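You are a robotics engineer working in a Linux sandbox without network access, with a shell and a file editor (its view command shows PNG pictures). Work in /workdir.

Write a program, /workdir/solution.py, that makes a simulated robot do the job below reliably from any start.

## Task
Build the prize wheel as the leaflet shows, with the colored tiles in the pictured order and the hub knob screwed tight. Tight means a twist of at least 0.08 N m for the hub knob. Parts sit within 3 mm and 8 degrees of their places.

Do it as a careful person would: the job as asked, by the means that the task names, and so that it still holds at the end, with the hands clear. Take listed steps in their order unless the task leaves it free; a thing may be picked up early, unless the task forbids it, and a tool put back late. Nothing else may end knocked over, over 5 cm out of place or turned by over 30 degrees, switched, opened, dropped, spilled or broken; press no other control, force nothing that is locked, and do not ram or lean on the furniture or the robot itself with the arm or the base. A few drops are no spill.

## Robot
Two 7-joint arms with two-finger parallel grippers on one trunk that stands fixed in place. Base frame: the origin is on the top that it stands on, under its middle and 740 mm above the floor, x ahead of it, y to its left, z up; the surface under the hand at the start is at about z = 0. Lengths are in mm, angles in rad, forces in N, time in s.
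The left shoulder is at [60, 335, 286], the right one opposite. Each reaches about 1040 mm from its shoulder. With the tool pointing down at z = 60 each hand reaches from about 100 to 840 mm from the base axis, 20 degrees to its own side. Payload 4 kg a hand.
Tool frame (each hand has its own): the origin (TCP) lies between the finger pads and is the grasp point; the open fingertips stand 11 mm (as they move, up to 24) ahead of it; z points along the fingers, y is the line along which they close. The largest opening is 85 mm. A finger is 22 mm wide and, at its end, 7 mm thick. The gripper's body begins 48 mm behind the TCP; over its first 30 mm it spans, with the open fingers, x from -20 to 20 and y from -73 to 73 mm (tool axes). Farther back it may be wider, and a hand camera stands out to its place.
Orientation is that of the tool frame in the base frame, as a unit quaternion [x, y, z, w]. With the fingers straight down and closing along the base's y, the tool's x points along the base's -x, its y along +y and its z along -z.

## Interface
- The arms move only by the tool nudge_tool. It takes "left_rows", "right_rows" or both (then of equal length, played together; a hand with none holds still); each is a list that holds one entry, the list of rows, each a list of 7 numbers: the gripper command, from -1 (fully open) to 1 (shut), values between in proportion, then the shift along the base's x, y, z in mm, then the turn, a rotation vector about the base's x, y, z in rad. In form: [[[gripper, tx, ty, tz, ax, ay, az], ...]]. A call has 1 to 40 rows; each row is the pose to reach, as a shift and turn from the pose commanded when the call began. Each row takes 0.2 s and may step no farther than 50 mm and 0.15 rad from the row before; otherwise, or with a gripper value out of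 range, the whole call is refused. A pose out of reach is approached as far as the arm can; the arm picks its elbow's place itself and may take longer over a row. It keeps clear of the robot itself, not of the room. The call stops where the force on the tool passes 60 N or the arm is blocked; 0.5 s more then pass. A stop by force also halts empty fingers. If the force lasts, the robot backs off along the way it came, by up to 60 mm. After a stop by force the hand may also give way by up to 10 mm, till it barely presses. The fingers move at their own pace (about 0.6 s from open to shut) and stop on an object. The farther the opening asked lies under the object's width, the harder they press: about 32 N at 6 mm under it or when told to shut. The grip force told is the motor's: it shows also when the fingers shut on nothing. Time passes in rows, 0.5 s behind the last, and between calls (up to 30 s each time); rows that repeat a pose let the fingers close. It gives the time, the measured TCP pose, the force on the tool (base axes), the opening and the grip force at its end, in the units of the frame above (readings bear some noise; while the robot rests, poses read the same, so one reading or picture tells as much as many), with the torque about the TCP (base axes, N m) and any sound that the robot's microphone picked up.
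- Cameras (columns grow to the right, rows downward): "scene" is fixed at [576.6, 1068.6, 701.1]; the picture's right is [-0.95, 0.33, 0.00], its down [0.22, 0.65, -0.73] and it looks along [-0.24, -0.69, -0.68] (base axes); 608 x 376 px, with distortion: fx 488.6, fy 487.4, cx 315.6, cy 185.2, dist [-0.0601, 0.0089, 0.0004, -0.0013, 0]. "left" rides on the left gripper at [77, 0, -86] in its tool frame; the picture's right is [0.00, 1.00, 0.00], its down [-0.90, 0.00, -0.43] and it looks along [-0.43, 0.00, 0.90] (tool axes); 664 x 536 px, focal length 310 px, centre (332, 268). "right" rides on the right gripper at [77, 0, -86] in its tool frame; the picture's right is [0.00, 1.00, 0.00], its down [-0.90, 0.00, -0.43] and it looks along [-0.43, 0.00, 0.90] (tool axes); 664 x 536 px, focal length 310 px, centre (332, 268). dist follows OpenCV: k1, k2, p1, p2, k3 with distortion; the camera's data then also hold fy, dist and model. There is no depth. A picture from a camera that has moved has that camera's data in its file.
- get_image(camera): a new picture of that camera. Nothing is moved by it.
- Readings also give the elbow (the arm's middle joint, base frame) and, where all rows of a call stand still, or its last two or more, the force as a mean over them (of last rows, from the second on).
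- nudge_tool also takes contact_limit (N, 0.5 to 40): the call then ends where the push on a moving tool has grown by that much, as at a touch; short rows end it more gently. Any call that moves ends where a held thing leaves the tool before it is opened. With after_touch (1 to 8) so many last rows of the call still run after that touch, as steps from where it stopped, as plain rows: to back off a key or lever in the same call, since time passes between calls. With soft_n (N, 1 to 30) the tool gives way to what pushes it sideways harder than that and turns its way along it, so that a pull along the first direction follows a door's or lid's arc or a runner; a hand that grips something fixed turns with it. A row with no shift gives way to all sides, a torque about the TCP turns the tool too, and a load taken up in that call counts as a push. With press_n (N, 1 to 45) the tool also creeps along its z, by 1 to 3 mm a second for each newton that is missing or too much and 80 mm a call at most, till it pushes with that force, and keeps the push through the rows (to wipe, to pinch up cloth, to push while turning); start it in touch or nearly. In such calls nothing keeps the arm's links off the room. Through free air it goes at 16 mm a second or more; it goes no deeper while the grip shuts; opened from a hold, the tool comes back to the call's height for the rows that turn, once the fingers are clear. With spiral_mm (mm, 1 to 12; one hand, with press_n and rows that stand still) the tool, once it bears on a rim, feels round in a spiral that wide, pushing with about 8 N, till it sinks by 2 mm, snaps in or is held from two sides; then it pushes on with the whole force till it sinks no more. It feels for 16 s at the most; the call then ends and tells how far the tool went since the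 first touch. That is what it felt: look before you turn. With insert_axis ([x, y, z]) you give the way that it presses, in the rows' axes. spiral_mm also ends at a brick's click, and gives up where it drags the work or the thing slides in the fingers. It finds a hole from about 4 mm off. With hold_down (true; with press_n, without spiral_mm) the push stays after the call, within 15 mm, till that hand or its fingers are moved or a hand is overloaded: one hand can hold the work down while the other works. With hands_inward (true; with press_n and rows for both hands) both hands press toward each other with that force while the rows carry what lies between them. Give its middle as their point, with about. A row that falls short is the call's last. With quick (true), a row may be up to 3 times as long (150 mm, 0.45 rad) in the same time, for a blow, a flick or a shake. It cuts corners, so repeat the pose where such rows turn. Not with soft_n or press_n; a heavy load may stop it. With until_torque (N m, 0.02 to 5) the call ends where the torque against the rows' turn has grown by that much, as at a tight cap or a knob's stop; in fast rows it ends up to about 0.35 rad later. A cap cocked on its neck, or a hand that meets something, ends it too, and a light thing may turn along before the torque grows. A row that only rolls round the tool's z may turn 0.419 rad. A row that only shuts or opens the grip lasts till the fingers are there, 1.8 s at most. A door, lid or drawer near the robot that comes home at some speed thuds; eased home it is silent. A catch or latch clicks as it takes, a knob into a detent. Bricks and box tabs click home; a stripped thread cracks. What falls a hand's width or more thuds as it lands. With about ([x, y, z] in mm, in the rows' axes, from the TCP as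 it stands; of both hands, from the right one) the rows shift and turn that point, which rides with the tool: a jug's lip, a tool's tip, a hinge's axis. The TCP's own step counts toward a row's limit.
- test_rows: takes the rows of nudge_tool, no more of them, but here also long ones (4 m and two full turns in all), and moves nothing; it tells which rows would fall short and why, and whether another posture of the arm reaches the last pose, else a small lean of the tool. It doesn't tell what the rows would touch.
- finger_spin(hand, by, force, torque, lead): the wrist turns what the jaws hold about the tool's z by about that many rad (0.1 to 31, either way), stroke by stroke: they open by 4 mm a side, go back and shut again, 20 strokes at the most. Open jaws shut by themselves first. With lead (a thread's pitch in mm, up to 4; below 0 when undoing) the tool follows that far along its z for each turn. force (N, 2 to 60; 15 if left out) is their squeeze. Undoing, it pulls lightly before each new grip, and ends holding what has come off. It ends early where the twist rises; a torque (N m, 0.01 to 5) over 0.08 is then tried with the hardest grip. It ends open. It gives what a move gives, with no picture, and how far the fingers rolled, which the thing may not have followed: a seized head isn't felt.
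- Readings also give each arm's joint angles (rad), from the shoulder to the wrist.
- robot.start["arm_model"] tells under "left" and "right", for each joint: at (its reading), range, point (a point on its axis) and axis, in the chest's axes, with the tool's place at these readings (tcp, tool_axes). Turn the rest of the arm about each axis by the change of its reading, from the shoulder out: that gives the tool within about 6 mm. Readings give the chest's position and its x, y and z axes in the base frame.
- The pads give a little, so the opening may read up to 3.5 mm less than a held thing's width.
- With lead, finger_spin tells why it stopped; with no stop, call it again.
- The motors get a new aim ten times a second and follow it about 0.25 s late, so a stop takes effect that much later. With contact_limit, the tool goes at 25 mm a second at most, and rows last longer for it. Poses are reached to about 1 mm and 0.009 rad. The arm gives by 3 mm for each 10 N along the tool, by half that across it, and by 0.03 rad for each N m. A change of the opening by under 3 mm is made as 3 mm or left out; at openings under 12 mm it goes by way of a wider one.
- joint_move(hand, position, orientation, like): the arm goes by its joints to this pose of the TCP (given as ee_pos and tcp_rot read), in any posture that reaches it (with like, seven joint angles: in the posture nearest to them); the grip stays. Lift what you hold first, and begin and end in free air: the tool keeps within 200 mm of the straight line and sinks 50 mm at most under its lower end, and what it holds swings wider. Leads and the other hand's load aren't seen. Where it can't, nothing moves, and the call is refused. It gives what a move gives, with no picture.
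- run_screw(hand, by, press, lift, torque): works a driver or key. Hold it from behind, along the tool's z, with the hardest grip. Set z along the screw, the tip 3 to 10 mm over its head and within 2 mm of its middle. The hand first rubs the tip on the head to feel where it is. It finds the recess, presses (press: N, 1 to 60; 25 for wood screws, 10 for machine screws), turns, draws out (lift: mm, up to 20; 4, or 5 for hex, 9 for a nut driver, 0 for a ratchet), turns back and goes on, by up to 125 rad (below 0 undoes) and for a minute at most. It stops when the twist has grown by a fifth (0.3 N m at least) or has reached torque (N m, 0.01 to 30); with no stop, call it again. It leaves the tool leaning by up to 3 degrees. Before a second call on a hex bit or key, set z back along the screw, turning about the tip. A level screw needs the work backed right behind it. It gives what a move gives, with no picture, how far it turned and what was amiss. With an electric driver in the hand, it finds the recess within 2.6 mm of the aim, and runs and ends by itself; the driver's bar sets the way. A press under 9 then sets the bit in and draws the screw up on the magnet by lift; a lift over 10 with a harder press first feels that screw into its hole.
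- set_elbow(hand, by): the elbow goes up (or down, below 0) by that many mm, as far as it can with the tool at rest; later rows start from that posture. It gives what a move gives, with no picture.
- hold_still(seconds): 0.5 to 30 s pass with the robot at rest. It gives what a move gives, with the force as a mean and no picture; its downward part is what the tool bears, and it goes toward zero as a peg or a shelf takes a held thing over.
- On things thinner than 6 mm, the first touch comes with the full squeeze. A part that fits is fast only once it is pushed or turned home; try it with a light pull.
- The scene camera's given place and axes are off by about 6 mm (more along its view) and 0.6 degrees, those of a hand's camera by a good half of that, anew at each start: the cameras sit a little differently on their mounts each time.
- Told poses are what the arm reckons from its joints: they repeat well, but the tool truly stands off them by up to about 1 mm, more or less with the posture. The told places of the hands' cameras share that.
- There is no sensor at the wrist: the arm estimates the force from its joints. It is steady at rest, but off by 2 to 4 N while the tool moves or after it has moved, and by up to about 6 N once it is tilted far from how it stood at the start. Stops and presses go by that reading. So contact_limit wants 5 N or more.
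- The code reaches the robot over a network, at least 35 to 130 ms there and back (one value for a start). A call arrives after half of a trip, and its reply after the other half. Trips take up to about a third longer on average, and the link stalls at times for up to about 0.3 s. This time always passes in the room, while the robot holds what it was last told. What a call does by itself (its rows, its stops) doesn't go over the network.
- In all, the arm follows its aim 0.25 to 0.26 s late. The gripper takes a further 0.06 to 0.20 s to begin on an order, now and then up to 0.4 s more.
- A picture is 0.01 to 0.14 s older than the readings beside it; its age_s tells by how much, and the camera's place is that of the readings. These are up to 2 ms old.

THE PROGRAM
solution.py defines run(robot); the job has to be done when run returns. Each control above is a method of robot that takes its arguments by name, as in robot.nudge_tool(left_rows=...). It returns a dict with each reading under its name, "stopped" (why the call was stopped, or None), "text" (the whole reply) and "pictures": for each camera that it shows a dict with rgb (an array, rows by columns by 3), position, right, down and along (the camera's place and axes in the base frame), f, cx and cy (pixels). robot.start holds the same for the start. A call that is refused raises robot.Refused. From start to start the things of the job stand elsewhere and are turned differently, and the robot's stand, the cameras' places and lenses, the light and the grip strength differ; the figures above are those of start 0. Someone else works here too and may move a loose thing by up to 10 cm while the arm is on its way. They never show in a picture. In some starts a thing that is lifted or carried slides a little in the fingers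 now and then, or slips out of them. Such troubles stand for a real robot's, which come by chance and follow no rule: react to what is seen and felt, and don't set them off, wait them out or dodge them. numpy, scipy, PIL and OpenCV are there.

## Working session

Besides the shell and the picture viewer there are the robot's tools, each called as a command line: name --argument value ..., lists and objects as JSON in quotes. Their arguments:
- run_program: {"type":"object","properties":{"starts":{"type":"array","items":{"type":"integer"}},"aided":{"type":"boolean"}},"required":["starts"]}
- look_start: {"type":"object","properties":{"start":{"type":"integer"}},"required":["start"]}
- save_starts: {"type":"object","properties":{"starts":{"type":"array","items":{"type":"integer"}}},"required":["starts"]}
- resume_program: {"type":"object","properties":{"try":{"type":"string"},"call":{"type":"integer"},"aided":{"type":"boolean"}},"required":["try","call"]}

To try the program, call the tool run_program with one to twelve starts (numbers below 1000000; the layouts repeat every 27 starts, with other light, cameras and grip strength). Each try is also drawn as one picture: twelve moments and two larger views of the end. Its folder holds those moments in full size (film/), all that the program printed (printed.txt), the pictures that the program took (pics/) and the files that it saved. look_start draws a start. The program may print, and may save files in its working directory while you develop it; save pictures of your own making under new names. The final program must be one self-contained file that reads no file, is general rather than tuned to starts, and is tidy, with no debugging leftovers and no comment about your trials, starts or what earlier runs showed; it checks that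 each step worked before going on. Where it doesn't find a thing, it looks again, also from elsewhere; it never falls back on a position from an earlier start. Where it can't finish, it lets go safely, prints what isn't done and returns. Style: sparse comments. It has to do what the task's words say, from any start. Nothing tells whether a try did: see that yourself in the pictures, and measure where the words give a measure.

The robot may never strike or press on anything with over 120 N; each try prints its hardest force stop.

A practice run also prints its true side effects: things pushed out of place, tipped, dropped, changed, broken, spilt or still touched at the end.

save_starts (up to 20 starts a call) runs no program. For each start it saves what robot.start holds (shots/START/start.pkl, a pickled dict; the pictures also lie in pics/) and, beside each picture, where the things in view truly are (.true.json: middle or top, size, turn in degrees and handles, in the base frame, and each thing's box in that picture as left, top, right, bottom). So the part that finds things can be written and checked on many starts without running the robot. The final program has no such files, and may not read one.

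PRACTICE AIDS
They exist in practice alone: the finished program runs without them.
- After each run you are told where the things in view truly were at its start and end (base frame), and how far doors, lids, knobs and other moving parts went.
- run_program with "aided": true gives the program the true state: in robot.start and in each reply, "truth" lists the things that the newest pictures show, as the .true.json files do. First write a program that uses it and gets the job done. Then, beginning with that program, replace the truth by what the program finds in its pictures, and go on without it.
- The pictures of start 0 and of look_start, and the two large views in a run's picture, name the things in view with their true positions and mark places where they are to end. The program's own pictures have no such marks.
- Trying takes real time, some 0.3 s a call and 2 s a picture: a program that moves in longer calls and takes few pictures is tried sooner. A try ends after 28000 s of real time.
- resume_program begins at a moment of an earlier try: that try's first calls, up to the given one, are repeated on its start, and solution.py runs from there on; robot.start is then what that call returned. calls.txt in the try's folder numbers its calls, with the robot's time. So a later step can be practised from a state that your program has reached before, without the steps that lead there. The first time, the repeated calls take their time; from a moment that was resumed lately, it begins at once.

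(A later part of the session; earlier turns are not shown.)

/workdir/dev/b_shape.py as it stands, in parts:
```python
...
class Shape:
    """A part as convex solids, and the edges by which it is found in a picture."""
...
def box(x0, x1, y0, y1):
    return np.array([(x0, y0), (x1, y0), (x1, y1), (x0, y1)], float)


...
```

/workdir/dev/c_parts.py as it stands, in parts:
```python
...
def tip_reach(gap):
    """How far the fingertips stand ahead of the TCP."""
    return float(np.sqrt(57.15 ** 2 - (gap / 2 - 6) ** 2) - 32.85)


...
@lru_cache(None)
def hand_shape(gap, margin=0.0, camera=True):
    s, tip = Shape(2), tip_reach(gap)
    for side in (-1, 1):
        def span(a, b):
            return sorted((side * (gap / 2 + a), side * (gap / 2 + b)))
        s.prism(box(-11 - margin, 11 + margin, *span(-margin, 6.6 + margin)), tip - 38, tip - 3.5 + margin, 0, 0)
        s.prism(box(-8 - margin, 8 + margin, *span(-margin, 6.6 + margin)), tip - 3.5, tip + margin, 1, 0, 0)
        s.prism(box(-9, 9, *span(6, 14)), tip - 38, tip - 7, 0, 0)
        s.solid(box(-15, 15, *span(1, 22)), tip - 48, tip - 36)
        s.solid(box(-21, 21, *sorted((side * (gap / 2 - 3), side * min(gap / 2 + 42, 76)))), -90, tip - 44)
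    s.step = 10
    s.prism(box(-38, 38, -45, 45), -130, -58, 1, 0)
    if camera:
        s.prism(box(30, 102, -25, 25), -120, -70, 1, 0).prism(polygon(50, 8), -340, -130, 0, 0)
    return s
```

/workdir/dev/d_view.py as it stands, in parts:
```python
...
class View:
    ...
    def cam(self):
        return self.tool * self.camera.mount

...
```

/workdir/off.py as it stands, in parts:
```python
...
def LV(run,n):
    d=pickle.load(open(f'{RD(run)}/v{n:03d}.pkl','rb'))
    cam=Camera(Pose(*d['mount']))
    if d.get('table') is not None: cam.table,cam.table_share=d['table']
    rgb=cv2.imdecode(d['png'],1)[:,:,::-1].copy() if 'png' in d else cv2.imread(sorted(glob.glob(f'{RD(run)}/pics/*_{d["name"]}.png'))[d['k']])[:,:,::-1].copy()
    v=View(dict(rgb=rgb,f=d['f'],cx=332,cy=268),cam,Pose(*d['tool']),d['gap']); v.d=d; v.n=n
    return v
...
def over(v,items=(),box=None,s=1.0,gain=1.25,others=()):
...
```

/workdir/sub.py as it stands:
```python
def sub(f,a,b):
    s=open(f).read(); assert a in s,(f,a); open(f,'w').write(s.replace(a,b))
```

```bash
cd /workdir; sed -n 330,770p dev/g_job.py
```

```text
        for part, stud in zip((self.bearing, self.washer, self.knob), STUDS):
            part.pose = self.rack.pose * flat(*stud, 15 + part.level)
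        for part in (self.post, self.pointer):
            part.pose = self.stand.pose.raised(16)
        for group in ((self.washer, self.bearing, self.knob), (self.post, self.pointer), self.tiles):
            for part in group:
                if not part.sure:
                    views = self.stereo(part.pose.p)
                    for other in group:
                        if not other.sure and norm(other.pose.p - part.pose.p) < 120:
                            self.recognise(other, views)
        self.foot.done = False
        self.locate(self.foot)
        self.foot.done = True


# ---------------------------------------------------------------- the job

class Job(Bench):
    def awkwardness(self, part, tool, width, opening):
        """What it costs to have the hand there, and the angle of its last joint; None where it can't be."""
        arm, lean = self.arm, PI - tool.tilt
        if lean > 1.15 or lean > 0.55 and self.inside(tool.p - 300 * tool.axis) < -60:
            return None
        q = arm.kin.solve(tool)
        if q is None or arm.kin.solve(arm.above(tool)) is None:
            return None
        others = self.others(part, tool.p, 150 + 200 * lean) + [(ARM_BASE, Pose(a.kin.shoulder)) for a in self.arms]
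        shut, wide = hand_shape(round(width)), hand_shape(round(opening))
        room = min(clearance(wide, tool.raised(2), others, 4), 2 + clearance(shut, tool, others, 2))
        if room < 0.3 or clearance(shut, tool, others, 2) < 0.15:
            return None
        strain = 5 * max(abs(q[6]) - 2.6, 0) + 6 * max(abs(q[4]) - 1.3, 0) + 15 * max(0.45 - q[5], 0)
        return 1.5 * (4 - room) + 3 * lean ** 2 + strain, q[6]

    def plan(self, part, goals, most_lean=PI):
        """The best grip that can both take the part and bring it to one of the goals."""
        queue = [(grip.cost, i, "own", 0) for i, grip in enumerate(part.grips) if PI - grip.tool.tilt < most_lean + 0.01]
        heapify(queue)
        known, asked = {}, 0
        while queue and asked < 12:
            cost, i, stage, wrist = heappop(queue)
            grip = part.grips[i]
            if stage == "own":
                here = self.awkwardness(part, part.pose * grip.tool, grip.width, grip.opening)
                if here:
                    heappush(queue, (cost + here[0] + 0.2 * abs(here[1] - self.arm.joints[6]), i, "taken", here[1]))
            elif stage == "taken":
                costs = []
                for tool in (goal * grip.tool for goal in goals):
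                    key = tuple(np.round(np.r_[tool.p, 50 * tool.R.ravel()] + 0.137))
                    if key not in known:
                        known[key] = self.awkwardness(part, tool, grip.width, min(grip.width + 5, 85))
                    costs += [known[key][0] + 0.2 * abs(known[key][1] - wrist)] if known[key] else []
                if costs:
                    heappush(queue, (cost + min(costs), i, "brought", 0))
            elif self.arm.reaches(part.pose * grip.tool):
                note("plan", part, cost, grip.tool, grip.width)
                return grip
            else:
                asked += 1
        return None

    def best_goal(self, goals, drop):
        arm, ranked = self.arm, []
        for goal in goals:
            there = self.awkwardness(arm.load, (goal * arm.held.inv()).raised(drop + 1.5), arm.width, min(arm.width + 5, 85))
            if there:
                ranked.append((there[0] + 0.4 * abs(there[1] - arm.joints[6]), goal))
        for _, goal in sorted(ranked, key=lambda r: r[0])[:6]:
            if arm.reaches(goal * arm.held.inv()):
                return goal
        return None

    def seats(self, part):
        if part in (self.wheel, self.pointer):
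            return [Pose((part.base.pose * part.seat).p, rotm(EZ * self.heading_of(part)))]
        return part.alike(part.base.pose * part.seat)

    def heading_of(self, part):
        base = part.base
        return min((p.yaw for p in base.alike(base.pose)), key=lambda yaw: abs(wrap(yaw - self.foot.pose.yaw)))

    def seat(self, part):
        return min(self.seats(part), key=lambda s: angle(s, part.pose))

    def free_spots(self, part):
        """Bare places on the table that the arm reaches with ease, the best first."""
        low, high = np.min(self.ground, 0), np.max(self.ground, 0)
        spots = []
        for x, y in product(np.arange(low[0], high[0] + 1, 20), np.arange(low[1], high[1] + 1, 20)):
            spots.append(np.array([x, y, 0.0]))
        ranked = []
        for p in [np.r_[self.ground[1], 0], *spots]:
            if self.inside(p) > -1 and 280 < norm((p - self.arm.kin.shoulder)[:2]) < 640:
                room = min([s.distance(at.inv()([p + EZ * (at.p[2] + 3)])) for s, at in self.others(part, p)] + [150])
                if room > part.shape.extent + 8:
                    ranked.append((norm(p - part.pose.p) - 8 * min(room, part.shape.extent + 70), p))
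        return [p for _, p in sorted(ranked, key=lambda r: r[0])]

    def resting(self, part, spot, tilt):
        """The poses in which a part lies at a spot with its axis tilted that much."""
        poses = [Pose(spot, R) for R in spun(12, tip=EY * tilt)]
        if tilt:
            poses = [pose for p in poses for pose in part.alike(p)]
        return [part.shape.grounded(pose) for pose in poses]

    # ------------------------------------------------------------ handling

    def reach_for(self, part, grip):
        """Closes the fingers on a part, looking twice on the way."""
        arm, views = self.arm, []
        arm.opening = grip.opening
        for approach in (arm.above, lambda tool: tool.raised(32)):
            (arm.move if views else arm.travel)(approach(part.pose * grip.tool))
            views.append(arm.look())
            was = part.pose
            if not self.confirm(part, views) or angle(was, part.pose) > 0.3:
                raise Trouble(f"the {part.name} is not where it was")
        tool = part.pose * grip.tool
        arm.follow([tool.raised(22), tool], 5, contact_limit=7)
        if arm.pose.p[2] > tool.p[2] + 2.5:
            part.sure = False
            raise Trouble(f"something is in the way of the {part.name}")
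        arm.width = grip.width
        arm.grip(0)
        if not arm.holds():
            part.sure = False
            arm.grip(grip.opening)
            raise Trouble(f"the fingers missed the {part.name}")
        view = arm.look()
        axes = frame(view.tool.R[:, 1])
        pose = view.tool * grip.tool.inv()
        pose = pose.shifted(axes @ ((part.pose.p - pose.p) @ axes * [1, 0, 1]))
        pose = fit([view], part.shape, pose, [0.15, 0.2, 0.1, 0.003, 0.003, 0.003], FINE, self.others(part, pose.p), axes)
        arm.load, arm.hold = part, grip
        arm.held = view.tool.inv() * pose
        note("taken", part, pose, (arm.held * grip.tool).p)

    def pick(self, part, grip):
        self.reach_for(part, grip)
        self.arm.move(self.arm.aim.raised(30), 10)

    def feel_hold(self, view):
        """Measures whether the load has slid or turned between the pads; tells whether it could be seen."""
        arm, part = self.arm, self.arm.load
        measure = partial(fit, [view], part.shape, others=self.others(part, view.tool.p),
                          axes=frame(view.tool.R[:, 1]), pivot=arm.hold.pinch)
        swivel = 0 if part in self.pegs else 0.1  # a peg's tip shows too faintly to tell
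        roll = 0.05 if part is self.knob else 0.004  # its tapered head tips sideways
        sigma = [0.2, 0.2, 2, roll, swivel, 0.03 * bool(part.turns)]
        same = measure(view.tool * arm.held, [0.2, 0.2, 0.4, roll, 0.003, 0.003], FINE if part is self.knob else FINE[2:])
        pose = best(measure(view.tool * arm.held, sigma, spans) for spans in (FINE, COARSE, WIDE))
        if swivel and pose.support < 0.75:
            turns = [EZ * a for a in SIXTH] if part is self.wheel else [view.tool.R[:, 1] * a for a in SIXTH[::2] * 1.5]
            pose = best([pose, *(measure(same.turned(rotm(t), same(arm.hold.pinch)), sigma, COARSE[1:]) for t in turns)])
        held = view.tool.inv() * pose
        note("held", part, same.support, pose.support, held.p - arm.held.p, np.degrees(rotv(held.R @ arm.held.R.T)), np.degrees(rotv((view.tool.inv() * same).R @ arm.held.R.T)))
        if pose.support > max(same.support + 0.15 * (part.shape.girth < 35), 0.62 if angle(held, arm.held) > 0.15 else 0.45):
            arm.held = held
        elif part is self.knob and same.support > 0.62:
            arm.held = view.tool.inv() * same
        return max(same.support, pose.support) > (0.45 if swivel else 0.25)

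    def release(self):
        arm, part = self.arm, self.arm.load
        if part:
            part.pose, part.sure, arm.load = arm.pose * arm.held, False, None
            arm.grip(min(arm.width + 5, 85))
        arm.move(arm.above(arm.aim.raised(10), CRUISE + 5), 12)

    def set_down(self, choices):
        """Lays the load in the first of the choices of poses that the arm can reach."""
        arm = self.arm
        goal = next(filter(None, (self.best_goal(goals, 6) for goals in choices)), None)
        if not goal:
            raise Trouble(f"there is no way to set the {arm.load.name} down")
        arm.travel((goal * arm.held.inv()).raised(20))
        self.feel_hold(arm.look())
        tool = goal * arm.held.inv()
        arm.move(tool.raised(12), 10)
        arm.move(tool.raised(-1), 2, contact_limit=5)
        self.release()

    def put_aside(self):
        """Frees the hand: the load goes on the table, if need be just as it is held."""
        arm, part = self.arm, self.arm.load
        spots = self.free_spots(part)[:30:10]
        as_held = [[part.shape.grounded(Pose(spot, R @ arm.aim.R @ arm.held.R)) for R in spun(12)] for spot in spots]
        self.set_down([self.resting(part, spot, PI / 2 * part.slender) for spot in spots] + as_held)

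    def lying_on(self, part):
        """The loose parts that would be thrown off if this one were lifted."""
        return [other for other in self.steps if other is not part and not other.done and norm(other.pose.p - part.pose.p) < 150
                and other.pose(other.shape.middle)[2] > part.pose(part.shape.middle)[2]
                and min(clearance(part.shape, part.pose.raised(h), [(other.shape, other.pose)]) for h in (4, 8, 14, 20)) < -1.5]

    def shift(self, part, make_room=True):
        """Sets a part down at a free spot, nearer to upright or within easier reach; else one that is in its way."""
        now, spots = part.pose.tilt, self.free_spots(part)[:30:10]
        tilts = [1.4, PI / 2, now] if now > 1.9 else [0, min(now, 0.7 if part.flips else 1.2)]
        for tilt in [PI / 2] if part.slender else tilts:
            choices = [self.resting(part, spot, tilt) for spot in spots]
            grip = self.plan(part, [goal.raised(min(part.drop, 6)) for goals in choices for goal in goals])
            if grip:
                self.pick(part, grip)
                return self.set_down(choices)
        part.sure = False
        for other in self.steps if make_room else ():
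            if other is not part and not other.done and other.shape.distance(other.pose.inv()(part.pose(part.shape.cloud))) < 10:
                self.locate(other)
                return self.shift(other, False)
        raise Trouble(f"the {part.name} can't be taken up")

    def insert(self, part):
        """Brings the load over its seat and down, as far as it goes with ease."""
        arm = self.arm
        seat = self.best_goal(self.seats(part), part.drop)
        if not seat:
            raise Trouble(f"there is no way to bring the {part.name} to its place")
        sidestep = Pose((0, 22 * (part is self.pointer), 0))  # it would hide the post
        arm.travel((seat * arm.held.inv()).raised(part.entry + 16) * sidestep)
        base_shows = part is not self.wheel
        for aside in (0, 0, 1.3, -1.3, 2.6, -2.6):
            for height in (7, 3):
                view = arm.look()
                self.feel_hold(view)
                if base_shows and not self.confirm(part.base, [view]):
                    raise Trouble(f"the {part.base.name} is not where it was")
                base_shows = base_shows and part is not self.pointer
                seat = min(self.seats(part), key=lambda s: angle(s, seat))
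                tool = (seat * arm.held.inv()).shifted(aside * frame(view.tool.R[:, 1])[:, 0])
                arm.move(tool.raised(part.entry + height), 12)
            arm.move(tool.raised(-1.5), 1.6, contact_limit=5)
            note("touch", part, arm.pose.p - tool.p, arm.read("ft_force"))
            if part.slender or arm.pose.p[2] < tool.p[2] + max(part.entry - 5, part.drop):
                for force in part.pushes:
                    arm.press(force, 5)
                    note("press", part, force, arm.pose.p - tool.p, arm.read("ft_force"))
                    if arm.pose.p[2] < tool.p[2] + 1:
                        break
            view = arm.look()
            seen, off = self.feel_hold(view), seat.inv() * view.tool * arm.held
            note("in", part, seen, off)
            if seen and -8 < off.p[2] < part.drop + 2 and off.tilt < 0.12:
                return
            arm.move(arm.aim.raised(tool.p[2] + part.entry + 16 - arm.aim.p[2]), 8)
        part.base.sure = False
        raise Trouble(f"the {part.name} does not go in")

    def from_above(self, point, gap):
        """The upright hand with its fingertips at a point, turned as little as may be."""
        arm = self.arm
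        for lean, turn in product(np.radians(range(0, -40, -5)), TURNS):
            tool = hand_down(point, heading(-arm.aim.R[:, 0]) + turn, lean) * Pose((0, 0, -tip_reach(gap)))
            if arm.kin.solve(tool) is not None and arm.kin.solve(arm.above(tool)) is not None and arm.reaches(tool):
                return tool
        raise Trouble("a place is out of reach")

    def tamp(self, part):
        """Presses a part home with the fingertips, astride the axle where it is on that."""
        arm, seat = self.arm, self.seat(part)
        arm.opening = 14.5 if part in (self.bearing, self.washer) else 0
        tool = self.from_above([*seat.p[:2], seat(part.shape.cloud)[:, 2].max()], arm.opening)
        arm.travel(arm.above(tool))
        arm.move(tool.raised(part.pose.p[2] - seat.p[2] + 5), 12)
        arm.move(tool.raised(-2), 2, contact_limit=5)
        force, most = 12, 20 if part in self.tiles else 45
        for _ in range(14):
            before = arm.pose.p[2]
            arm.press(force, 8)
            note("tamp", part, force, arm.pose.p - tool.p, arm.read("ft_force"))
            sunk = before - arm.pose.p[2]
            if sunk < 5:
                if arm.pose.p[2] < tool.p[2] + 1.5 or force == most and sunk < 0.5:
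                    break
                force = min(force + 6, most)
        part.tamped = True
        arm.move(arm.aim.raised(3), 3)
        arm.grip(30)
        self.release()

    def screw(self):
        """Turns the knob between the fingers until the twist rises."""
        arm, knob = self.arm, self.knob
        seat = self.seat(knob)
        knob.pose = seat.raised(knob.pose.p[2] - seat.p[2])
        grip = self.plan(knob, [seat], 0)
        if not grip:
            raise Trouble("the knob is out of reach")
        self.reach_for(knob, grip)
        arm.load, knob.sure = None, False
        for _ in range(4):
            text = arm.call("finger_spin", hand=arm.name, by=20.0, force=15, torque=KNOB_TORQUE, lead=KNOB_PITCH)
            self.tight = "rose to the torque" in text
            if self.tight or arm.gap < 20:
                break
        arm.opening = 50
        self.release()

    def inspect(self, part, views):
        """Looks for a part in or above its seat, and notes whether it is home."""
        seat = self.seat(part)
        droop = 0.06 if part is self.pointer else 0.01
        sigma = [0.7, 0.7, 2, droop, droop, 0.03 * bool(part.turns)]
        pose = best(fit(views, part.shape, seat.raised(height), sigma, COARSE[2:], self.others(part, seat.p))
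                    for height in np.arange(0, part.entry + 1, 4))
        note("inspect", part, pose.support, colour_share(views, part.shape, pose, part.colours[0]), pose.p - seat.p, np.degrees(angle(pose, seat)))
        part.pose, part.sure = pose, pose.support > 0.45 and colour_share(views, part.shape, pose, part.colours[0]) > 0.35
        part.done = part.sure and self.started(part) and pose.p[2] < seat.p[2] + (2.6 if part.tamped else 1.8)
        part.done = part.done and (part is not self.knob or self.tight)

    def started(self, part):
        """Whether a part is in its seat or on the way into it."""
        seat = self.seat(part)
        off = seat.inv()(part.pose.p)
        aside, askew = {self.knob: (3.5, 0.25), self.pointer: (2.0, 0.125)}.get(part, (2.3, 0.1))
        return norm(off[:2]) < aside and -3 < off[2] < part.drop + 3.5 and angle(part.pose, seat) < askew

    def check(self, part):
        arm = self.arm
        arm.grip(70)
        views = [arm.look()]
        aside = max((arm.aim.shifted(side * 50 * arm.aim.R[:, 1]) for side in (-1, 1)),
                    key=lambda tool: -abs(norm((tool.p - arm.kin.shoulder)[:2]) - 450))
        arm.move(arm.above(aside, CRUISE + 5))
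        views.append(arm.look())
        if part is self.wheel:
            part.pose = self.seat(part)
            self.confirm(part, views)
        elif part is not self.pointer:
            self.confirm(part.base, views)
        self.inspect(part, views)

    # ------------------------------------------------------------ the steps

    def advance(self, part, attempt):
        """Takes a part one stage nearer to its place."""
        arm = self.arm
        self.locate(part.base)
        if part is self.pointer and norm(self.post.pose.p - self.seat(self.post).p) > 6:
            self.post.done = False
            return self.put_aside() if arm.load else None
        if not arm.load:
            self.locate(part)
            if self.started(part) and part is not self.wheel and (part in (self.bearing, self.knob) or attempt % 3):
                self.screw() if part is self.knob else self.tamp(part)
                return self.check(part)
            for other in self.lying_on(part):
                self.locate(other)
                return self.shift(other)
            if part in (self.wheel, self.post):
                part.pose = min(part.alike(part.pose), key=lambda p: angle(p, self.foot.pose))
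            goals = [seat.raised(part.drop) for seat in self.seats(part)]
            grip = self.plan(part, goals, 0 if part is self.knob else 0.45 if part in self.tiles else PI)
            if not grip:
                return self.shift(part)
            self.pick(part, grip)
        self.insert(part)
        self.release()
        self.check(part)

    def recover(self, attempt):
        arm = self.arm
        if arm.load and not arm.holds():
            part, arm.load = arm.load, None
            part.pose, part.sure = Pose([*arm.pose.p[:2], part.level]), False
        arm.move(arm.above(arm.aim), 15)
        if arm.load and attempt % 2:
            self.put_aside()

    def fit_in(self, part):
        for attempt in range(10):
            if part.done or not part.base.done:
                return
            try:
                self.advance(part, attempt)
            except Trouble as trouble:
                self.why = str(trouble)
                with suppress(Trouble):
                    self.recover(attempt)
        if not part.done:
            raise Trouble(self.why)

    def turn_wheel(self):
        """Leads the wheel by a peg until the tiles stand to the foot's arm as pictured."""
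        arm, wheel = self.arm, self.wheel
        by = wrap(self.foot.pose.yaw - wheel.pose.yaw)
        peg = self.pegs[3]
        grip = self.plan(peg, [peg.pose.turned(rotm(EZ * by), wheel.pose.p)], 0)
        if grip:
            self.reach_for(peg, grip)
            arm.follow([arm.aim.turned(rotm(EZ * by * s), wheel.pose.p) for s in np.linspace(0.1, 1, 10)], 3, contact_limit=10)
            self.release()
            self.put(wheel, wheel.pose.turned(rotm(EZ * by)))
        wheel.sure = False
        self.locate(wheel)

    def review(self):
        """A last look at all that shows; tells whether it is as it should be."""
        self.wheel.sure = False
        self.locate(self.wheel)
        for _ in range(3):
            if abs(wrap(self.foot.pose.yaw - self.wheel.pose.yaw)) > 0.05:
                self.turn_wheel()
        doubtful = [*self.tiles, *self.pegs, self.knob, self.pointer]
        for turn in (0, PI / 2, PI / 2):
            views = self.stereo(self.wheel.pose.p, turn) if doubtful else []
            if views and self.confirm(self.wheel, views):
                for part in doubtful:
                    self.inspect(part, views)
                doubtful = [part for part in doubtful if not part.done]
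        return not doubtful

    def run(self):
        try:
            if not self.ground:
                self.survey()
            for _ in range(3):
                for part in self.steps:
                    if not part.done:
                        checkpoint(self, part)
                    self.fit_in(part)
                if self.review():
                    break
        except (Trouble, self.robot.Refused) as trouble:
            print(f"Stopped: {trouble}.")
        with suppress(Trouble, self.robot.Refused):
            if self.arm.load:
                self.put_aside()
            self.park(self.arm)
        missing = [part.name for part in self.steps if not part.done]
        print(f"Not in place: {', '.join(missing)}." if missing else "The prize wheel is built.")


def run(robot):
    Job(robot).run()
```

```bash
cd /workdir; cat dev/dbg.py dev/drop.py dev/z1.py; cat lg.sh st.sh
```

```text
# ---- development aids
import pickle as _pk
np.set_printoptions(precision=2, suppress=True, linewidth=170)
_N, _K, _T = [0], {}, {'time': 0, 'truth': {}}
def P(p):
    if p is None: return 'None'
    return f'{p.p} yaw {np.degrees(p.yaw):.1f} tilt {np.degrees(p.tilt):.1f}' + (f' sup {p.support:.2f}/{getattr(p, "count", 0)}' if hasattr(p, 'support') else '') + (f' iou {p.overlap:.2f}' if hasattr(p, 'overlap') else '')
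def note(*a):
    with open('log.txt', 'a') as f:
        print(f'[{_T["time"]:.0f} v{_N[0]}]', *(x.name if isinstance(x, (Part, Arm)) else P(x) if isinstance(x, Pose) else f'{x:.2f}' if isinstance(x, float) else x for x in a), file=f)
_look = Arm.look
def _look2(self):
    v = _look(self)
    _N[0] += 1
    _K[self.name] = _K.get(self.name, 0) + 1
    c = self.camera
    _pk.dump(dict(png=cv2.imencode('.png', v.rgb[:, :, ::-1])[1], k=_K[self.name], f=v.f, tool=(v.tool.p, v.tool.R), gap=v.gap, mount=(c.mount.p, c.mount.R), name=self.name, table=(c.table, c.table_share),
                  held=self.load and (self.load.name, self.held.p, self.held.R), truth=self.reading.get('truth'),
                  things=[(t.name, t.pose.p, t.pose.R) for t in _T['job'].things if t.pose]), open(f'v{_N[0]:03d}.pkl', 'wb'))
    return v
Arm.look = _look2
_call = Arm.call
def _call2(self, control, **o):
    r = _call(self, control, **o)
    _T['time'] = self.reading['time']
    extra = [l for l in r.split('\n') if not l.startswith(('time', 'left_', 'right_', 'chest', 'left joints', 'right joints', 'stops so far'))]
    o = {k: v for k, v in o.items() if not k.endswith('rows') and k != 'insert_axis'}
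    if extra and not (o.get('contact_limit') and len(extra) == 1 and 'as much as was asked' in extra[0]):
        note('   ', self, control, o, 'F', self.read('ft_force'), 'gap', self.gap, extra)
    q = self.joints

    return r
Arm.call = _call2
_init = Job.__init__
def _init2(self, robot):
    _T['job'] = self
    _init(self, robot)
Job.__init__ = _init2
_rec = Bench.recognise
def _rec2(self, part, views):
    r = _rec(self, part, views)
    note('recognise', part, r, part.pose)
    return r
Job.recognise = _rec2
_tinit = Trouble.__init__
def _tinit2(self, *a):
    _tinit(self, *a); note('TROUBLE', *a)
Trouble.__init__ = _tinit2
class _Count:
    def __init__(self, robot): self.r, self.n, self.start = robot, 0, robot.start; self.Refused = robot.Refused
    def __getattr__(self, k):
        f = getattr(self.r, k)
        def g(**a):
            self.n += 1
            return f(**a)
        return g
_SKIP = object()
def _enc(job, x):
    if isinstance(x, Pose): return ('@P', x.p, x.R)
    if isinstance(x, Part): return ('@T', job.things.index(x))
    if isinstance(x, Arm): return ('@A', x.name)
    if isinstance(x, (list, set, tuple)):
        r = [_enc(job, y) for y in x]
        return _SKIP if any(y is _SKIP for y in r) else ('@L', type(x).__name__, r)
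    if x is None or isinstance(x, (int, float, str, bool, np.ndarray, np.generic)): return x
    return _SKIP
def _dec(job, arms, x):
    if isinstance(x, tuple):
        if x[0] == '@P': return Pose(x[1], x[2])
        if x[0] == '@T': return job.things[x[1]]
        if x[0] == '@A': return arms[x[1]]
        return {'list': list, 'set': set, 'tuple': tuple}[x[1]](_dec(job, arms, y) for y in x[2])
    return x
_STATIC = {'things', 'steps', 'grips', 'rests', 'colours', 'tiles', 'pegs', 'overviews', 'entry', 'push', 'drop', 'level', 'seat', 'base', 'name', 'slender'}
def _objs(job):
    arms = sorted(job.arms, key=lambda a: a.name)
    return [job, *job.things, *arms, *(a.camera for a in arms), job.scene_camera]
def checkpoint(job, part):
    state = [{k: e for k, v in vars(o).items() if k not in _STATIC and (e := _enc(job, v)) is not _SKIP} for o in _objs(job)]
    _pk.dump((job.robot.n, state), open(f'ck{job.robot.n}.pkl', 'wb'))
    note('CHECKPOINT', job.robot.n, part)
def _find_ck(robot):
    import glob
    cands = [l.split() for l in open('/workdir/resume.txt') if l.strip()]
    def dist(f):
        st = _pk.load(open(f, 'rb'))[1]
        arms = [s for s in st if 'aim' in s]
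        return sum(norm(s['aim'][1] - np.array(robot.start[h + '_ee_pos'])) for s, h in zip(arms, ('left', 'right')))
    return min((c[0] for c in cands), key=dist)
def run(robot):
    r = _Count(robot)
    job = Job(r)
    if robot.start['time'] > 1:
        r.n, state = _pk.load(open(_find_ck(robot), 'rb'))
        arms = {a.name: a for a in job.arms}
        for o, s in zip(_objs(job), state):
            for k, v in s.items(): setattr(o, k, _dec(job, arms, v))
    if 'tweak' in globals(): tweak(job)
    job.run()
_reaches = Arm.reaches
def _reaches2(self, goal, height=CRUISE):
    r = _reaches(self, goal, height)
    if not r:
        try: t = self.robot.r.test_rows(**self.rows(self.route(goal, height)))['text']; self.robot.n += 1
        except Exception as e: t = repr(e)
        note('    unreachable', goal, self.joints, self.kin.solve(goal), t[:400])
    return r
Arm.reaches = _reaches2
_travel = Arm.travel
_rng = np.random.default_rng(_SEED)
def _travel2(self, goal, height=CRUISE):
    part = self.load
    if part and not getattr(part, 'was_dropped', False) and _which(part):
        part.was_dropped = True
        path = self.route(goal, height)[:-1]
        k = int(_rng.integers(3, 17))
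        self.load = None
        start = [self.aim, *path[:k + 4]]
        n = max(3, int(sum(max(norm(b.p - a.p) / 26, angle(a, b) / 0.125) for a, b in zip(start, start[1:])) + 2))
        cost = np.r_[0, np.cumsum([max(norm(b.p - a.p) / 26, angle(a, b) / 0.125, 1e-6) for a, b in zip(start, start[1:])])]
        poses = []
        for s in np.linspace(0, cost[-1], n + 1)[1:]:
            i = min(np.searchsorted(cost, s) - 1, len(start) - 2)
            poses.append(between(start[i], start[i + 1], (s - cost[i]) / (cost[i + 1] - cost[i])))
        rows = self.rows(poses)
        for r in rows[f'{self.name}_rows'][0][-3:]: r[0] = float(np.clip(1 - (self.width + 14) / 42.5, -1, 1))
        self.call('nudge_tool', **rows)
        note('DROPPED', part, self.pose)
        self.load = part
        self.grip(0)
    return _travel(self, goal, height)
Arm.travel = _travel2
_fit_in = Job.fit_in
def _fit_in2(self, part):
    if getattr(part, 'given_up', False): return
    try: _fit_in(self, part)
    except Trouble:
        note('GAVE UP', part); part.given_up = True
        if self.arm.load: self.put_aside()
Job.fit_in = _fit_in2
Job.review = lambda self: True
Job.screw = lambda self: (setattr(self.knob, 'done', True), (_ for _ in ()).throw(Trouble('skip screwing')))
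_SEED = 1
def _which(part): return True
#!/bin/bash
# lg.sh run [from-pattern] : compact log
f=$(ls -d /workdir/runs/$1* | head -1)/log.txt
sed -n "/${2:-.}/,\$p" $f | grep -v "confirm\| held \|inspect.*tile\|finger_spin" | cut -c1-150
#!/bin/bash
# st.sh run : troubles and key events
f=$(ls -d /workdir/runs/$1* | head -1)/log.txt
grep -v "confirm\| held \|inspect.*tile\|inspect peg\|unreachable\|pose is out of reach\|press \|CHECKP" $f | sed 's/{.*}//' | cut -c1-${2:-130}
```

```bash
cd /workdir; cp -r dev dev_old3; cat sub.py; python3 - <<'E'
from sub import sub
sub('dev/c_parts.py', '''def hand_shape(gap, margin=0.0, camera=True):
    s, tip = Shape(2), tip_reach(gap)
''', '''def hand_shape(gap, margin=0.0, whole=True):
    """The fingers as the camera sees them, or the whole hand with the room it needs."""
    s, tip, end = Shape(2), tip_reach(gap), 11 if whole else 8
''')
sub('dev/c_parts.py', "box(-8 - margin, 8 + margin, *span", "box(-end - margin, end + margin, *span")
sub('dev/c_parts.py', "    if camera:\n", "    if whole:\n")
E
grep -h "touch peg\|press peg" runs/034_start87/log.txt runs/034_start105/log.txt | cut -c1-110; cat off.py fake.py | head -90
```

```text
def sub(f,a,b):
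    s=open(f).read(); assert a in s,(f,a); open(f,'w').write(s.replace(a,b))
[479 v104] touch peg [ 0.5  -0.31 -1.18] [0.3, 0.8, 1.8]
[480 v104] press peg 10 [ 0.6  -0.31 -3.48] [0.0, 0.8, 9.6]
[506 v112] touch peg [ 0.17 -0.19 -1.39] [1.0, 1.8, 1.3]
[507 v112] press peg 10 [ 1.07  0.31 -4.19] [0.7, 2.7, 10.2]
[532 v120] touch peg [ 0.53 -0.18 -1.45] [0.4, 1.6, 0.2]
[534 v120] press peg 10 [ 1.13 -0.28 -3.85] [-1.9, 1.4, 9.7]
[561 v128] touch peg [ 0.04  0.22 -1.5 ] [-0.1, 1.6, 1.3]
[562 v128] press peg 10 [ 0.84  0.12 -4.5 ] [-1.2, 0.1, 9.3]
[588 v136] touch peg [-0.06  0.1  -0.91] [-0.4, 1.2, 1.2]
[590 v136] press peg 10 [ 1.04  0.2  -4.31] [-0.6, 0.7, 8.4]
[617 v144] touch peg [ 0.02 -0.16 -1.43] [0.5, 1.3, 0.5]
[618 v144] press peg 10 [ 0.12  0.14 -4.93] [-2.0, 1.3, 11.9]
[471 v103] touch peg [ 0.29 -0.14 -1.35] [-1.5, -1.7, 2.2]
[473 v103] press peg 10 [ 0.59 -0.84 -4.05] [-1.0, -1.6, 9.9]
[499 v111] touch peg [ 0.29  0.09 -1.62] [0.6, -2.2, 1.5]
[500 v111] press peg 10 [ 0.69 -0.01 -4.22] [0.4, 1.5, 8.4]
[527 v119] touch peg [ 0.71  0.37 -1.93] [-0.2, -3.2, 2.9]
[529 v119] press peg 10 [ 0.51 -0.13 -4.43] [-1.6, -2.2, 9.4]
[554 v127] touch peg [-0.2  -0.22 -1.42] [0.1, -2.7, 2.5]
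[556 v127] press peg 10 [ 0.8  -0.72 -4.82] [-1.3, -3.3, 11.3]
[580 v135] touch peg [ 0.37 -0.54 -0.47] [-0.3, -1.1, 4.4]
[582 v135] press peg 10 [ 0.97 -0.04 -1.17] [0.5, -2.2, 10.7]
[607 v143] touch peg [ 0.79  0.06 -1.47] [0.4, 0.1, 2.6]
[609 v143] press peg 10 [ 0.59  0.66 -4.07] [-0.5, 0.4, 8.6]
import sys,glob,pickle,types
sys.path.insert(0,'/workdir')
import os
for _f in ['a_head','b_shape','c_parts','d_view','e_arm','f_find','g_job']:
    if os.path.exists(f'/workdir/dev/{_f}.py'): exec(compile(open(f'/workdir/dev/{_f}.py').read(),_f,'exec'))
from grid import *
np.set_printoptions(precision=2, suppress=True, linewidth=170)
def P(p):
    if p is None: return 'None'
    return f'{p.p} yaw {np.degrees(p.yaw):.1f} tilt {np.degrees(p.tilt):.1f}' + (f' sup {p.support:.2f}/{p.count}' if hasattr(p, 'support') else '') + (f' iou {p.overlap:.2f}' if hasattr(p,'overlap') else '')
def RD(run): return sorted(glob.glob(f'/workdir/runs/{run}*'))[0]
def LV(run,n):
    d=pickle.load(open(f'{RD(run)}/v{n:03d}.pkl','rb'))
    cam=Camera(Pose(*d['mount']))
    if d.get('table') is not None: cam.table,cam.table_share=d['table']
    rgb=cv2.imdecode(d['png'],1)[:,:,::-1].copy() if 'png' in d else cv2.imread(sorted(glob.glob(f'{RD(run)}/pics/*_{d["name"]}.png'))[d['k']])[:,:,::-1].copy()
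    v=View(dict(rgb=rgb,f=d['f'],cx=332,cy=268),cam,Pose(*d['tool']),d['gap']); v.d=d; v.n=n
    return v
def SV(s):
    st=pickle.load(open(f'/workdir/shots/{s}/start.pkl','rb')); out=[]
    for c in ('scene','left','right'):
        p=st['pictures'][c]
        v=View(p,Camera(Pose()),told_camera(p)) if c=='scene' else View(p,Camera(TOLD_MOUNT),told_camera(p)*TOLD_MOUNT.inv(),st[c+'_finger_gap'])
        v.n=f'{s}{c}'; out.append(v)
    return out
PAL=np.array([(150,190,150),(110,160,205),(30,50,100),(20,20,20),(255,255,255),(200,130,255),(0,0,220),(0,120,255),(0,240,240),(0,150,0),(180,180,0),(90,90,0),(230,60,0),(160,0,130),(100,170,255)],np.uint8)
def lab(v,s=0.5):
    im=PAL[v.labels]; im[v.unhidden==0]//=3
    im=cv2.resize(im,None,fx=s,fy=s,interpolation=cv2.INTER_NEAREST); cv2.putText(im,str(getattr(v,'n','')),(3,14),0,0.5,(255,0,255),1); return im
def over(v,items=(),box=None,s=1.0,gain=1.25,others=()):
    box=box or (0,0,664,536); box=[int(max(b,0)) for b in box]
    im=v.rgb[box[1]:box[3],box[0]:box[2],::-1]
    im=cv2.resize(im,None,fx=s,fy=s,interpolation=cv2.INTER_CUBIC if s>=1 else cv2.INTER_AREA); im=(255*(im/255.)**(1/gain)).astype(np.uint8)
    for sh,po in items:
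        X=po(sh.edges(po.inv()(v.cam.p))[0]); X=X[v.sees(X,others)]
        for q in (v.project(X)-box[:2]+.5)*s-.5: cv2.circle(im,(int(q[0]*16),int(q[1]*16)),10,(255,0,255),-1,cv2.LINE_AA,4)
    cv2.putText(im,str(getattr(v,'n','')),(3,14),0,0.5,(255,255,0),1)
    return im
def around(v,p,r):
    u=v.project(np.array(p,float)); return (u[0]-r,u[1]-r,u[0]+r,u[1]+r)
def note(*a): pass
from off import *
def note(*a): pass
class FakeRobot:
    class Refused(Exception): pass
    def __init__(s,n): s.start=pickle.load(open(f'/workdir/shots/{n}/start.pkl','rb'))
    def test_rows(s,**k): return {'text':'every row is in reach'}
_src=open('/workdir/dev/dbg.py').read()
exec(_src[_src.index('_SKIP = object()'):_src.index('def checkpoint')])
def load(ck,n):
    job=Job(FakeRobot(n)); _,state=pickle.load(open(ck,'rb'))
    arms={a.name:a for a in job.arms}
    for o,s in zip(_objs(job),state):
        for k,v in s.items(): setattr(o,k,_dec(job,arms,v))
    return job
```

```bash
cd /workdir; ./st.sh 034_start92 150 | sed -n '/peg/,$p' | head -50; ls runs/034_start92 | head -30
```

```text
[496 v109] plan peg 2.63 [ 0.    0.   31.29] yaw -60.0 tilt 180.0 9.60
[504 v112] taken peg [329.05 506.14  25.66] yaw 44.9 tilt 0.2 sup 0.39/59 [ 0.15 -0.17 -0.11]
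[508 v112] TROUBLE the peg slipped out
[512 v114] recognise peg False [330.6 378.4  19. ] yaw 0.0 tilt 0.0
[519 v116] recognise peg False [330.6 378.4  19. ] yaw 0.0 tilt 0.0
[531 v119] recognise peg True [347.47 468.71  11.69] yaw -102.8 tilt 134.7
[531 v119] TROUBLE the peg can't be taken up
[538 v121] recognise peg False [347.47 468.71  11.69] yaw -102.8 tilt 134.7
[546 v123] recognise peg False [347.47 468.71  11.69] yaw -102.8 tilt 134.7
[558 v126] recognise peg False [347.47 468.71  11.69] yaw -102.8 tilt 134.7
[563 v128] recognise peg False [347.47 468.71  11.69] yaw -102.8 tilt 134.7
[579 v132] recognise peg True [390.35 628.35   1.76] yaw 9.2 tilt 8.4
[579 v132] plan washer 5.93 [ 7.75 -4.48 19.11] yaw -30.0 tilt 170.0 26
[604 v135] taken washer [393.66 629.06  17.45] yaw 45.2 tilt 0.1 sup 0.91/109 [-0.23 -0.04  0.32]
[605 v135]     left nudge_tool  F [-1.9, 4.4, -0.2] gap 24.00 ['heard: thud, thud']
[619 v138] recognise peg True [342.44 462.83   5.28] yaw -89.4 tilt 135.3
[619 v138] TROUBLE the peg can't be taken up
[626 v140] recognise peg False [342.44 462.83   5.28] yaw -89.4 tilt 135.3
[633 v142] recognise peg False [342.44 462.83   5.28] yaw -89.4 tilt 135.3
[645 v145] recognise peg False [342.44 462.83   5.28] yaw -89.4 tilt 135.3
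[650 v147] recognise peg False [342.44 462.83   5.28] yaw -89.4 tilt 135.3
[664 v151] recognise peg False [342.44 462.83   5.28] yaw -89.4 tilt 135.3
[676 v154] recognise peg False [342.44 462.83   5.28] yaw -89.4 tilt 135.3
[707 v161] recognise peg False [342.44 462.83   5.28] yaw -89.4 tilt 135.3
[707 v161] recognise peg False [342.44 462.83   5.28] yaw -89.4 tilt 135.3
[736 v168] recognise peg False [342.44 462.83   5.28] yaw -89.4 tilt 135.3
[742 v170] recognise peg False [342.44 462.83   5.28] yaw -89.4 tilt 135.3
[770 v175] recognise peg False [342.44 462.83   5.28] yaw -89.4 tilt 135.3
[770 v175] TROUBLE the peg is not to be seen
[774 v177] recognise peg False [342.44 462.83   5.28] yaw -89.4 tilt 135.3
[788 v179] recognise peg False [342.44 462.83   5.28] yaw -89.4 tilt 135.3
[802 v182] recognise peg False [342.44 462.83   5.28] yaw -89.4 tilt 135.3
[809 v184] recognise peg True [335.68 457.27  -3.34] yaw 123.8 tilt 56.2
[809 v184] TROUBLE the peg can't be taken up
[832 v186] recognise peg False [335.68 457.27  -3.34] yaw 123.8 tilt 56.2
[839 v188] recognise peg False [335.68 457.27  -3.34] yaw 123.8 tilt 56.2
[851 v191] recognise peg False [335.68 457.27  -3.34] yaw 123.8 tilt 56.2
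[857 v193] recognise peg True [337.55 457.85  -2.9 ] yaw 5.0 tilt 124.3
[857 v193] TROUBLE the peg can't be taken up
[866 v195] recognise peg False [337.55 457.85  -2.9 ] yaw 5.0 tilt 124.3
[873 v197] recognise peg True [418.26 591.53  19.01] yaw -81.7 tilt 0.0
[873 v197] plan peg 3.10 [ 0.    0.   31.29] yaw 90.0 tilt 180.0 9.60
[880 v198] TROUBLE the peg is not where it was
[885 v200] recognise peg True [348.72 468.73  12.86] yaw -49.9 tilt 135.7
[885 v200] TROUBLE the peg can't be taken up
[892 v202] recognise peg False [348.72 468.73  12.86] yaw -49.9 tilt 135.7
[899 v204] recognise peg False [348.72 468.73  12.86] yaw -49.9 tilt 135.7
[912 v207] recognise peg False [348.72 468.73  12.86] yaw -49.9 tilt 135.7
[917 v209] recognise peg False [348.72 468.73  12.86] yaw -49.9 tilt 135.7
[934 v213] recognise peg True [344.05 467.57  14.66] yaw -40.9 tilt 156.2
calls.txt
ck114.pkl
ck168.pkl
ck192.pkl
ck240.pkl
ck266.pkl
ck290.pkl
ck314.pkl
ck361.pkl
ck72.pkl
film
film.png
log.txt
pics
printed.txt
solution.py
v001.pkl
v002.pkl
v003.pkl
v004.pkl
v005.pkl
v006.pkl
v007.pkl
v008.pkl
v009.pkl
v010.pkl
v011.pkl
v012.pkl
v013.pkl
v014.pkl
```

```bash
cd /workdir; cat grid.py; python3 - <<'E'
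from off import *
ims=[]
for n in (113,114,115,116,117,118,119,124):
    v=LV('034_start92',n); ims.append(over(v,s=0.6)); print(n,v.cam.p)
cv2.imwrite('v/a.png',np.vstack([np.hstack(ims[:4]),np.hstack(ims[4:])]))
print([(t[0],t[1]) for t in v.d['things'] if t[0] in('foot','wheel','rack','stand')])
E
```

```text
import cv2,numpy as np,sys
def grid(files,out,cols=3,crop=None,scale=1,gain=1.0):
    ims=[]
    for f in files:
        im=cv2.imread(f) if isinstance(f,str) else f
        if crop: im=im[crop[1]:crop[3],crop[0]:crop[2]]
        if gain!=1: im=(255*(im/255.)**(1/gain)).astype(np.uint8)
        if scale!=1: im=cv2.resize(im,None,fx=scale,fy=scale,interpolation=cv2.INTER_CUBIC if scale>1 else cv2.INTER_AREA)
        im=im.copy()
        if isinstance(f,str): cv2.putText(im,f.split('/')[-1][:-4],(3,16),0,0.55,(255,255,0),1)
        ims.append(im)
    h=max(i.shape[0] for i in ims); w=max(i.shape[1] for i in ims)
    ims=[np.pad(i,((0,h-i.shape[0]),(0,w-i.shape[1]),(0,0))) for i in ims]
    while len(ims)%cols: ims.append(np.zeros_like(ims[0]))
    cv2.imwrite(out,np.vstack([np.hstack(ims[i:i+cols]) for i in range(0,len(ims),cols)]))
def zoom(f,box,s,gain=1.3):
    im=(cv2.imread(f) if isinstance(f,str) else f)[box[1]:box[3],box[0]:box[2]]
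    im=cv2.resize(im,None,fx=s,fy=s,interpolation=cv2.INTER_CUBIC)
    im=(255*(im/255.)**(1/gain)).astype(np.uint8)
    for x in range((box[0]//20+1)*20,box[2],20):
        X=int((x-box[0]+.5)*s); cv2.line(im,(X,0),(X,8),(0,0,255)); cv2.putText(im,str(x),(X-12,20),0,0.4,(0,0,255))
    for y in range((box[1]//20+1)*20,box[3],20):
        Y=int((y-box[1]+.5)*s); cv2.line(im,(0,Y),(8,Y),(0,0,255)); cv2.putText(im,str(y),(9,Y+4),0,0.4,(0,0,255))
    return im
113 [429.54 421.31 218.04]
114 [396.24 295.32 218.74]
115 [413.49 443.93 218.14]
116 [287.8  477.53 218.63]
117 [464.55 366.31 428.25]
118 [533.45 571.11 217.85]
119 [522.66 699.91 218.65]
124 [361.47 552.86 428.64]
[('foot', array([395.02, 374.95,  -1.31])), ('rack', array([400.28, 576.89,  -0.95])), ('stand', array([200.12, 409.18,  -0.6 ])), ('wheel', array([395.52, 375.18,  24.72]))]
```

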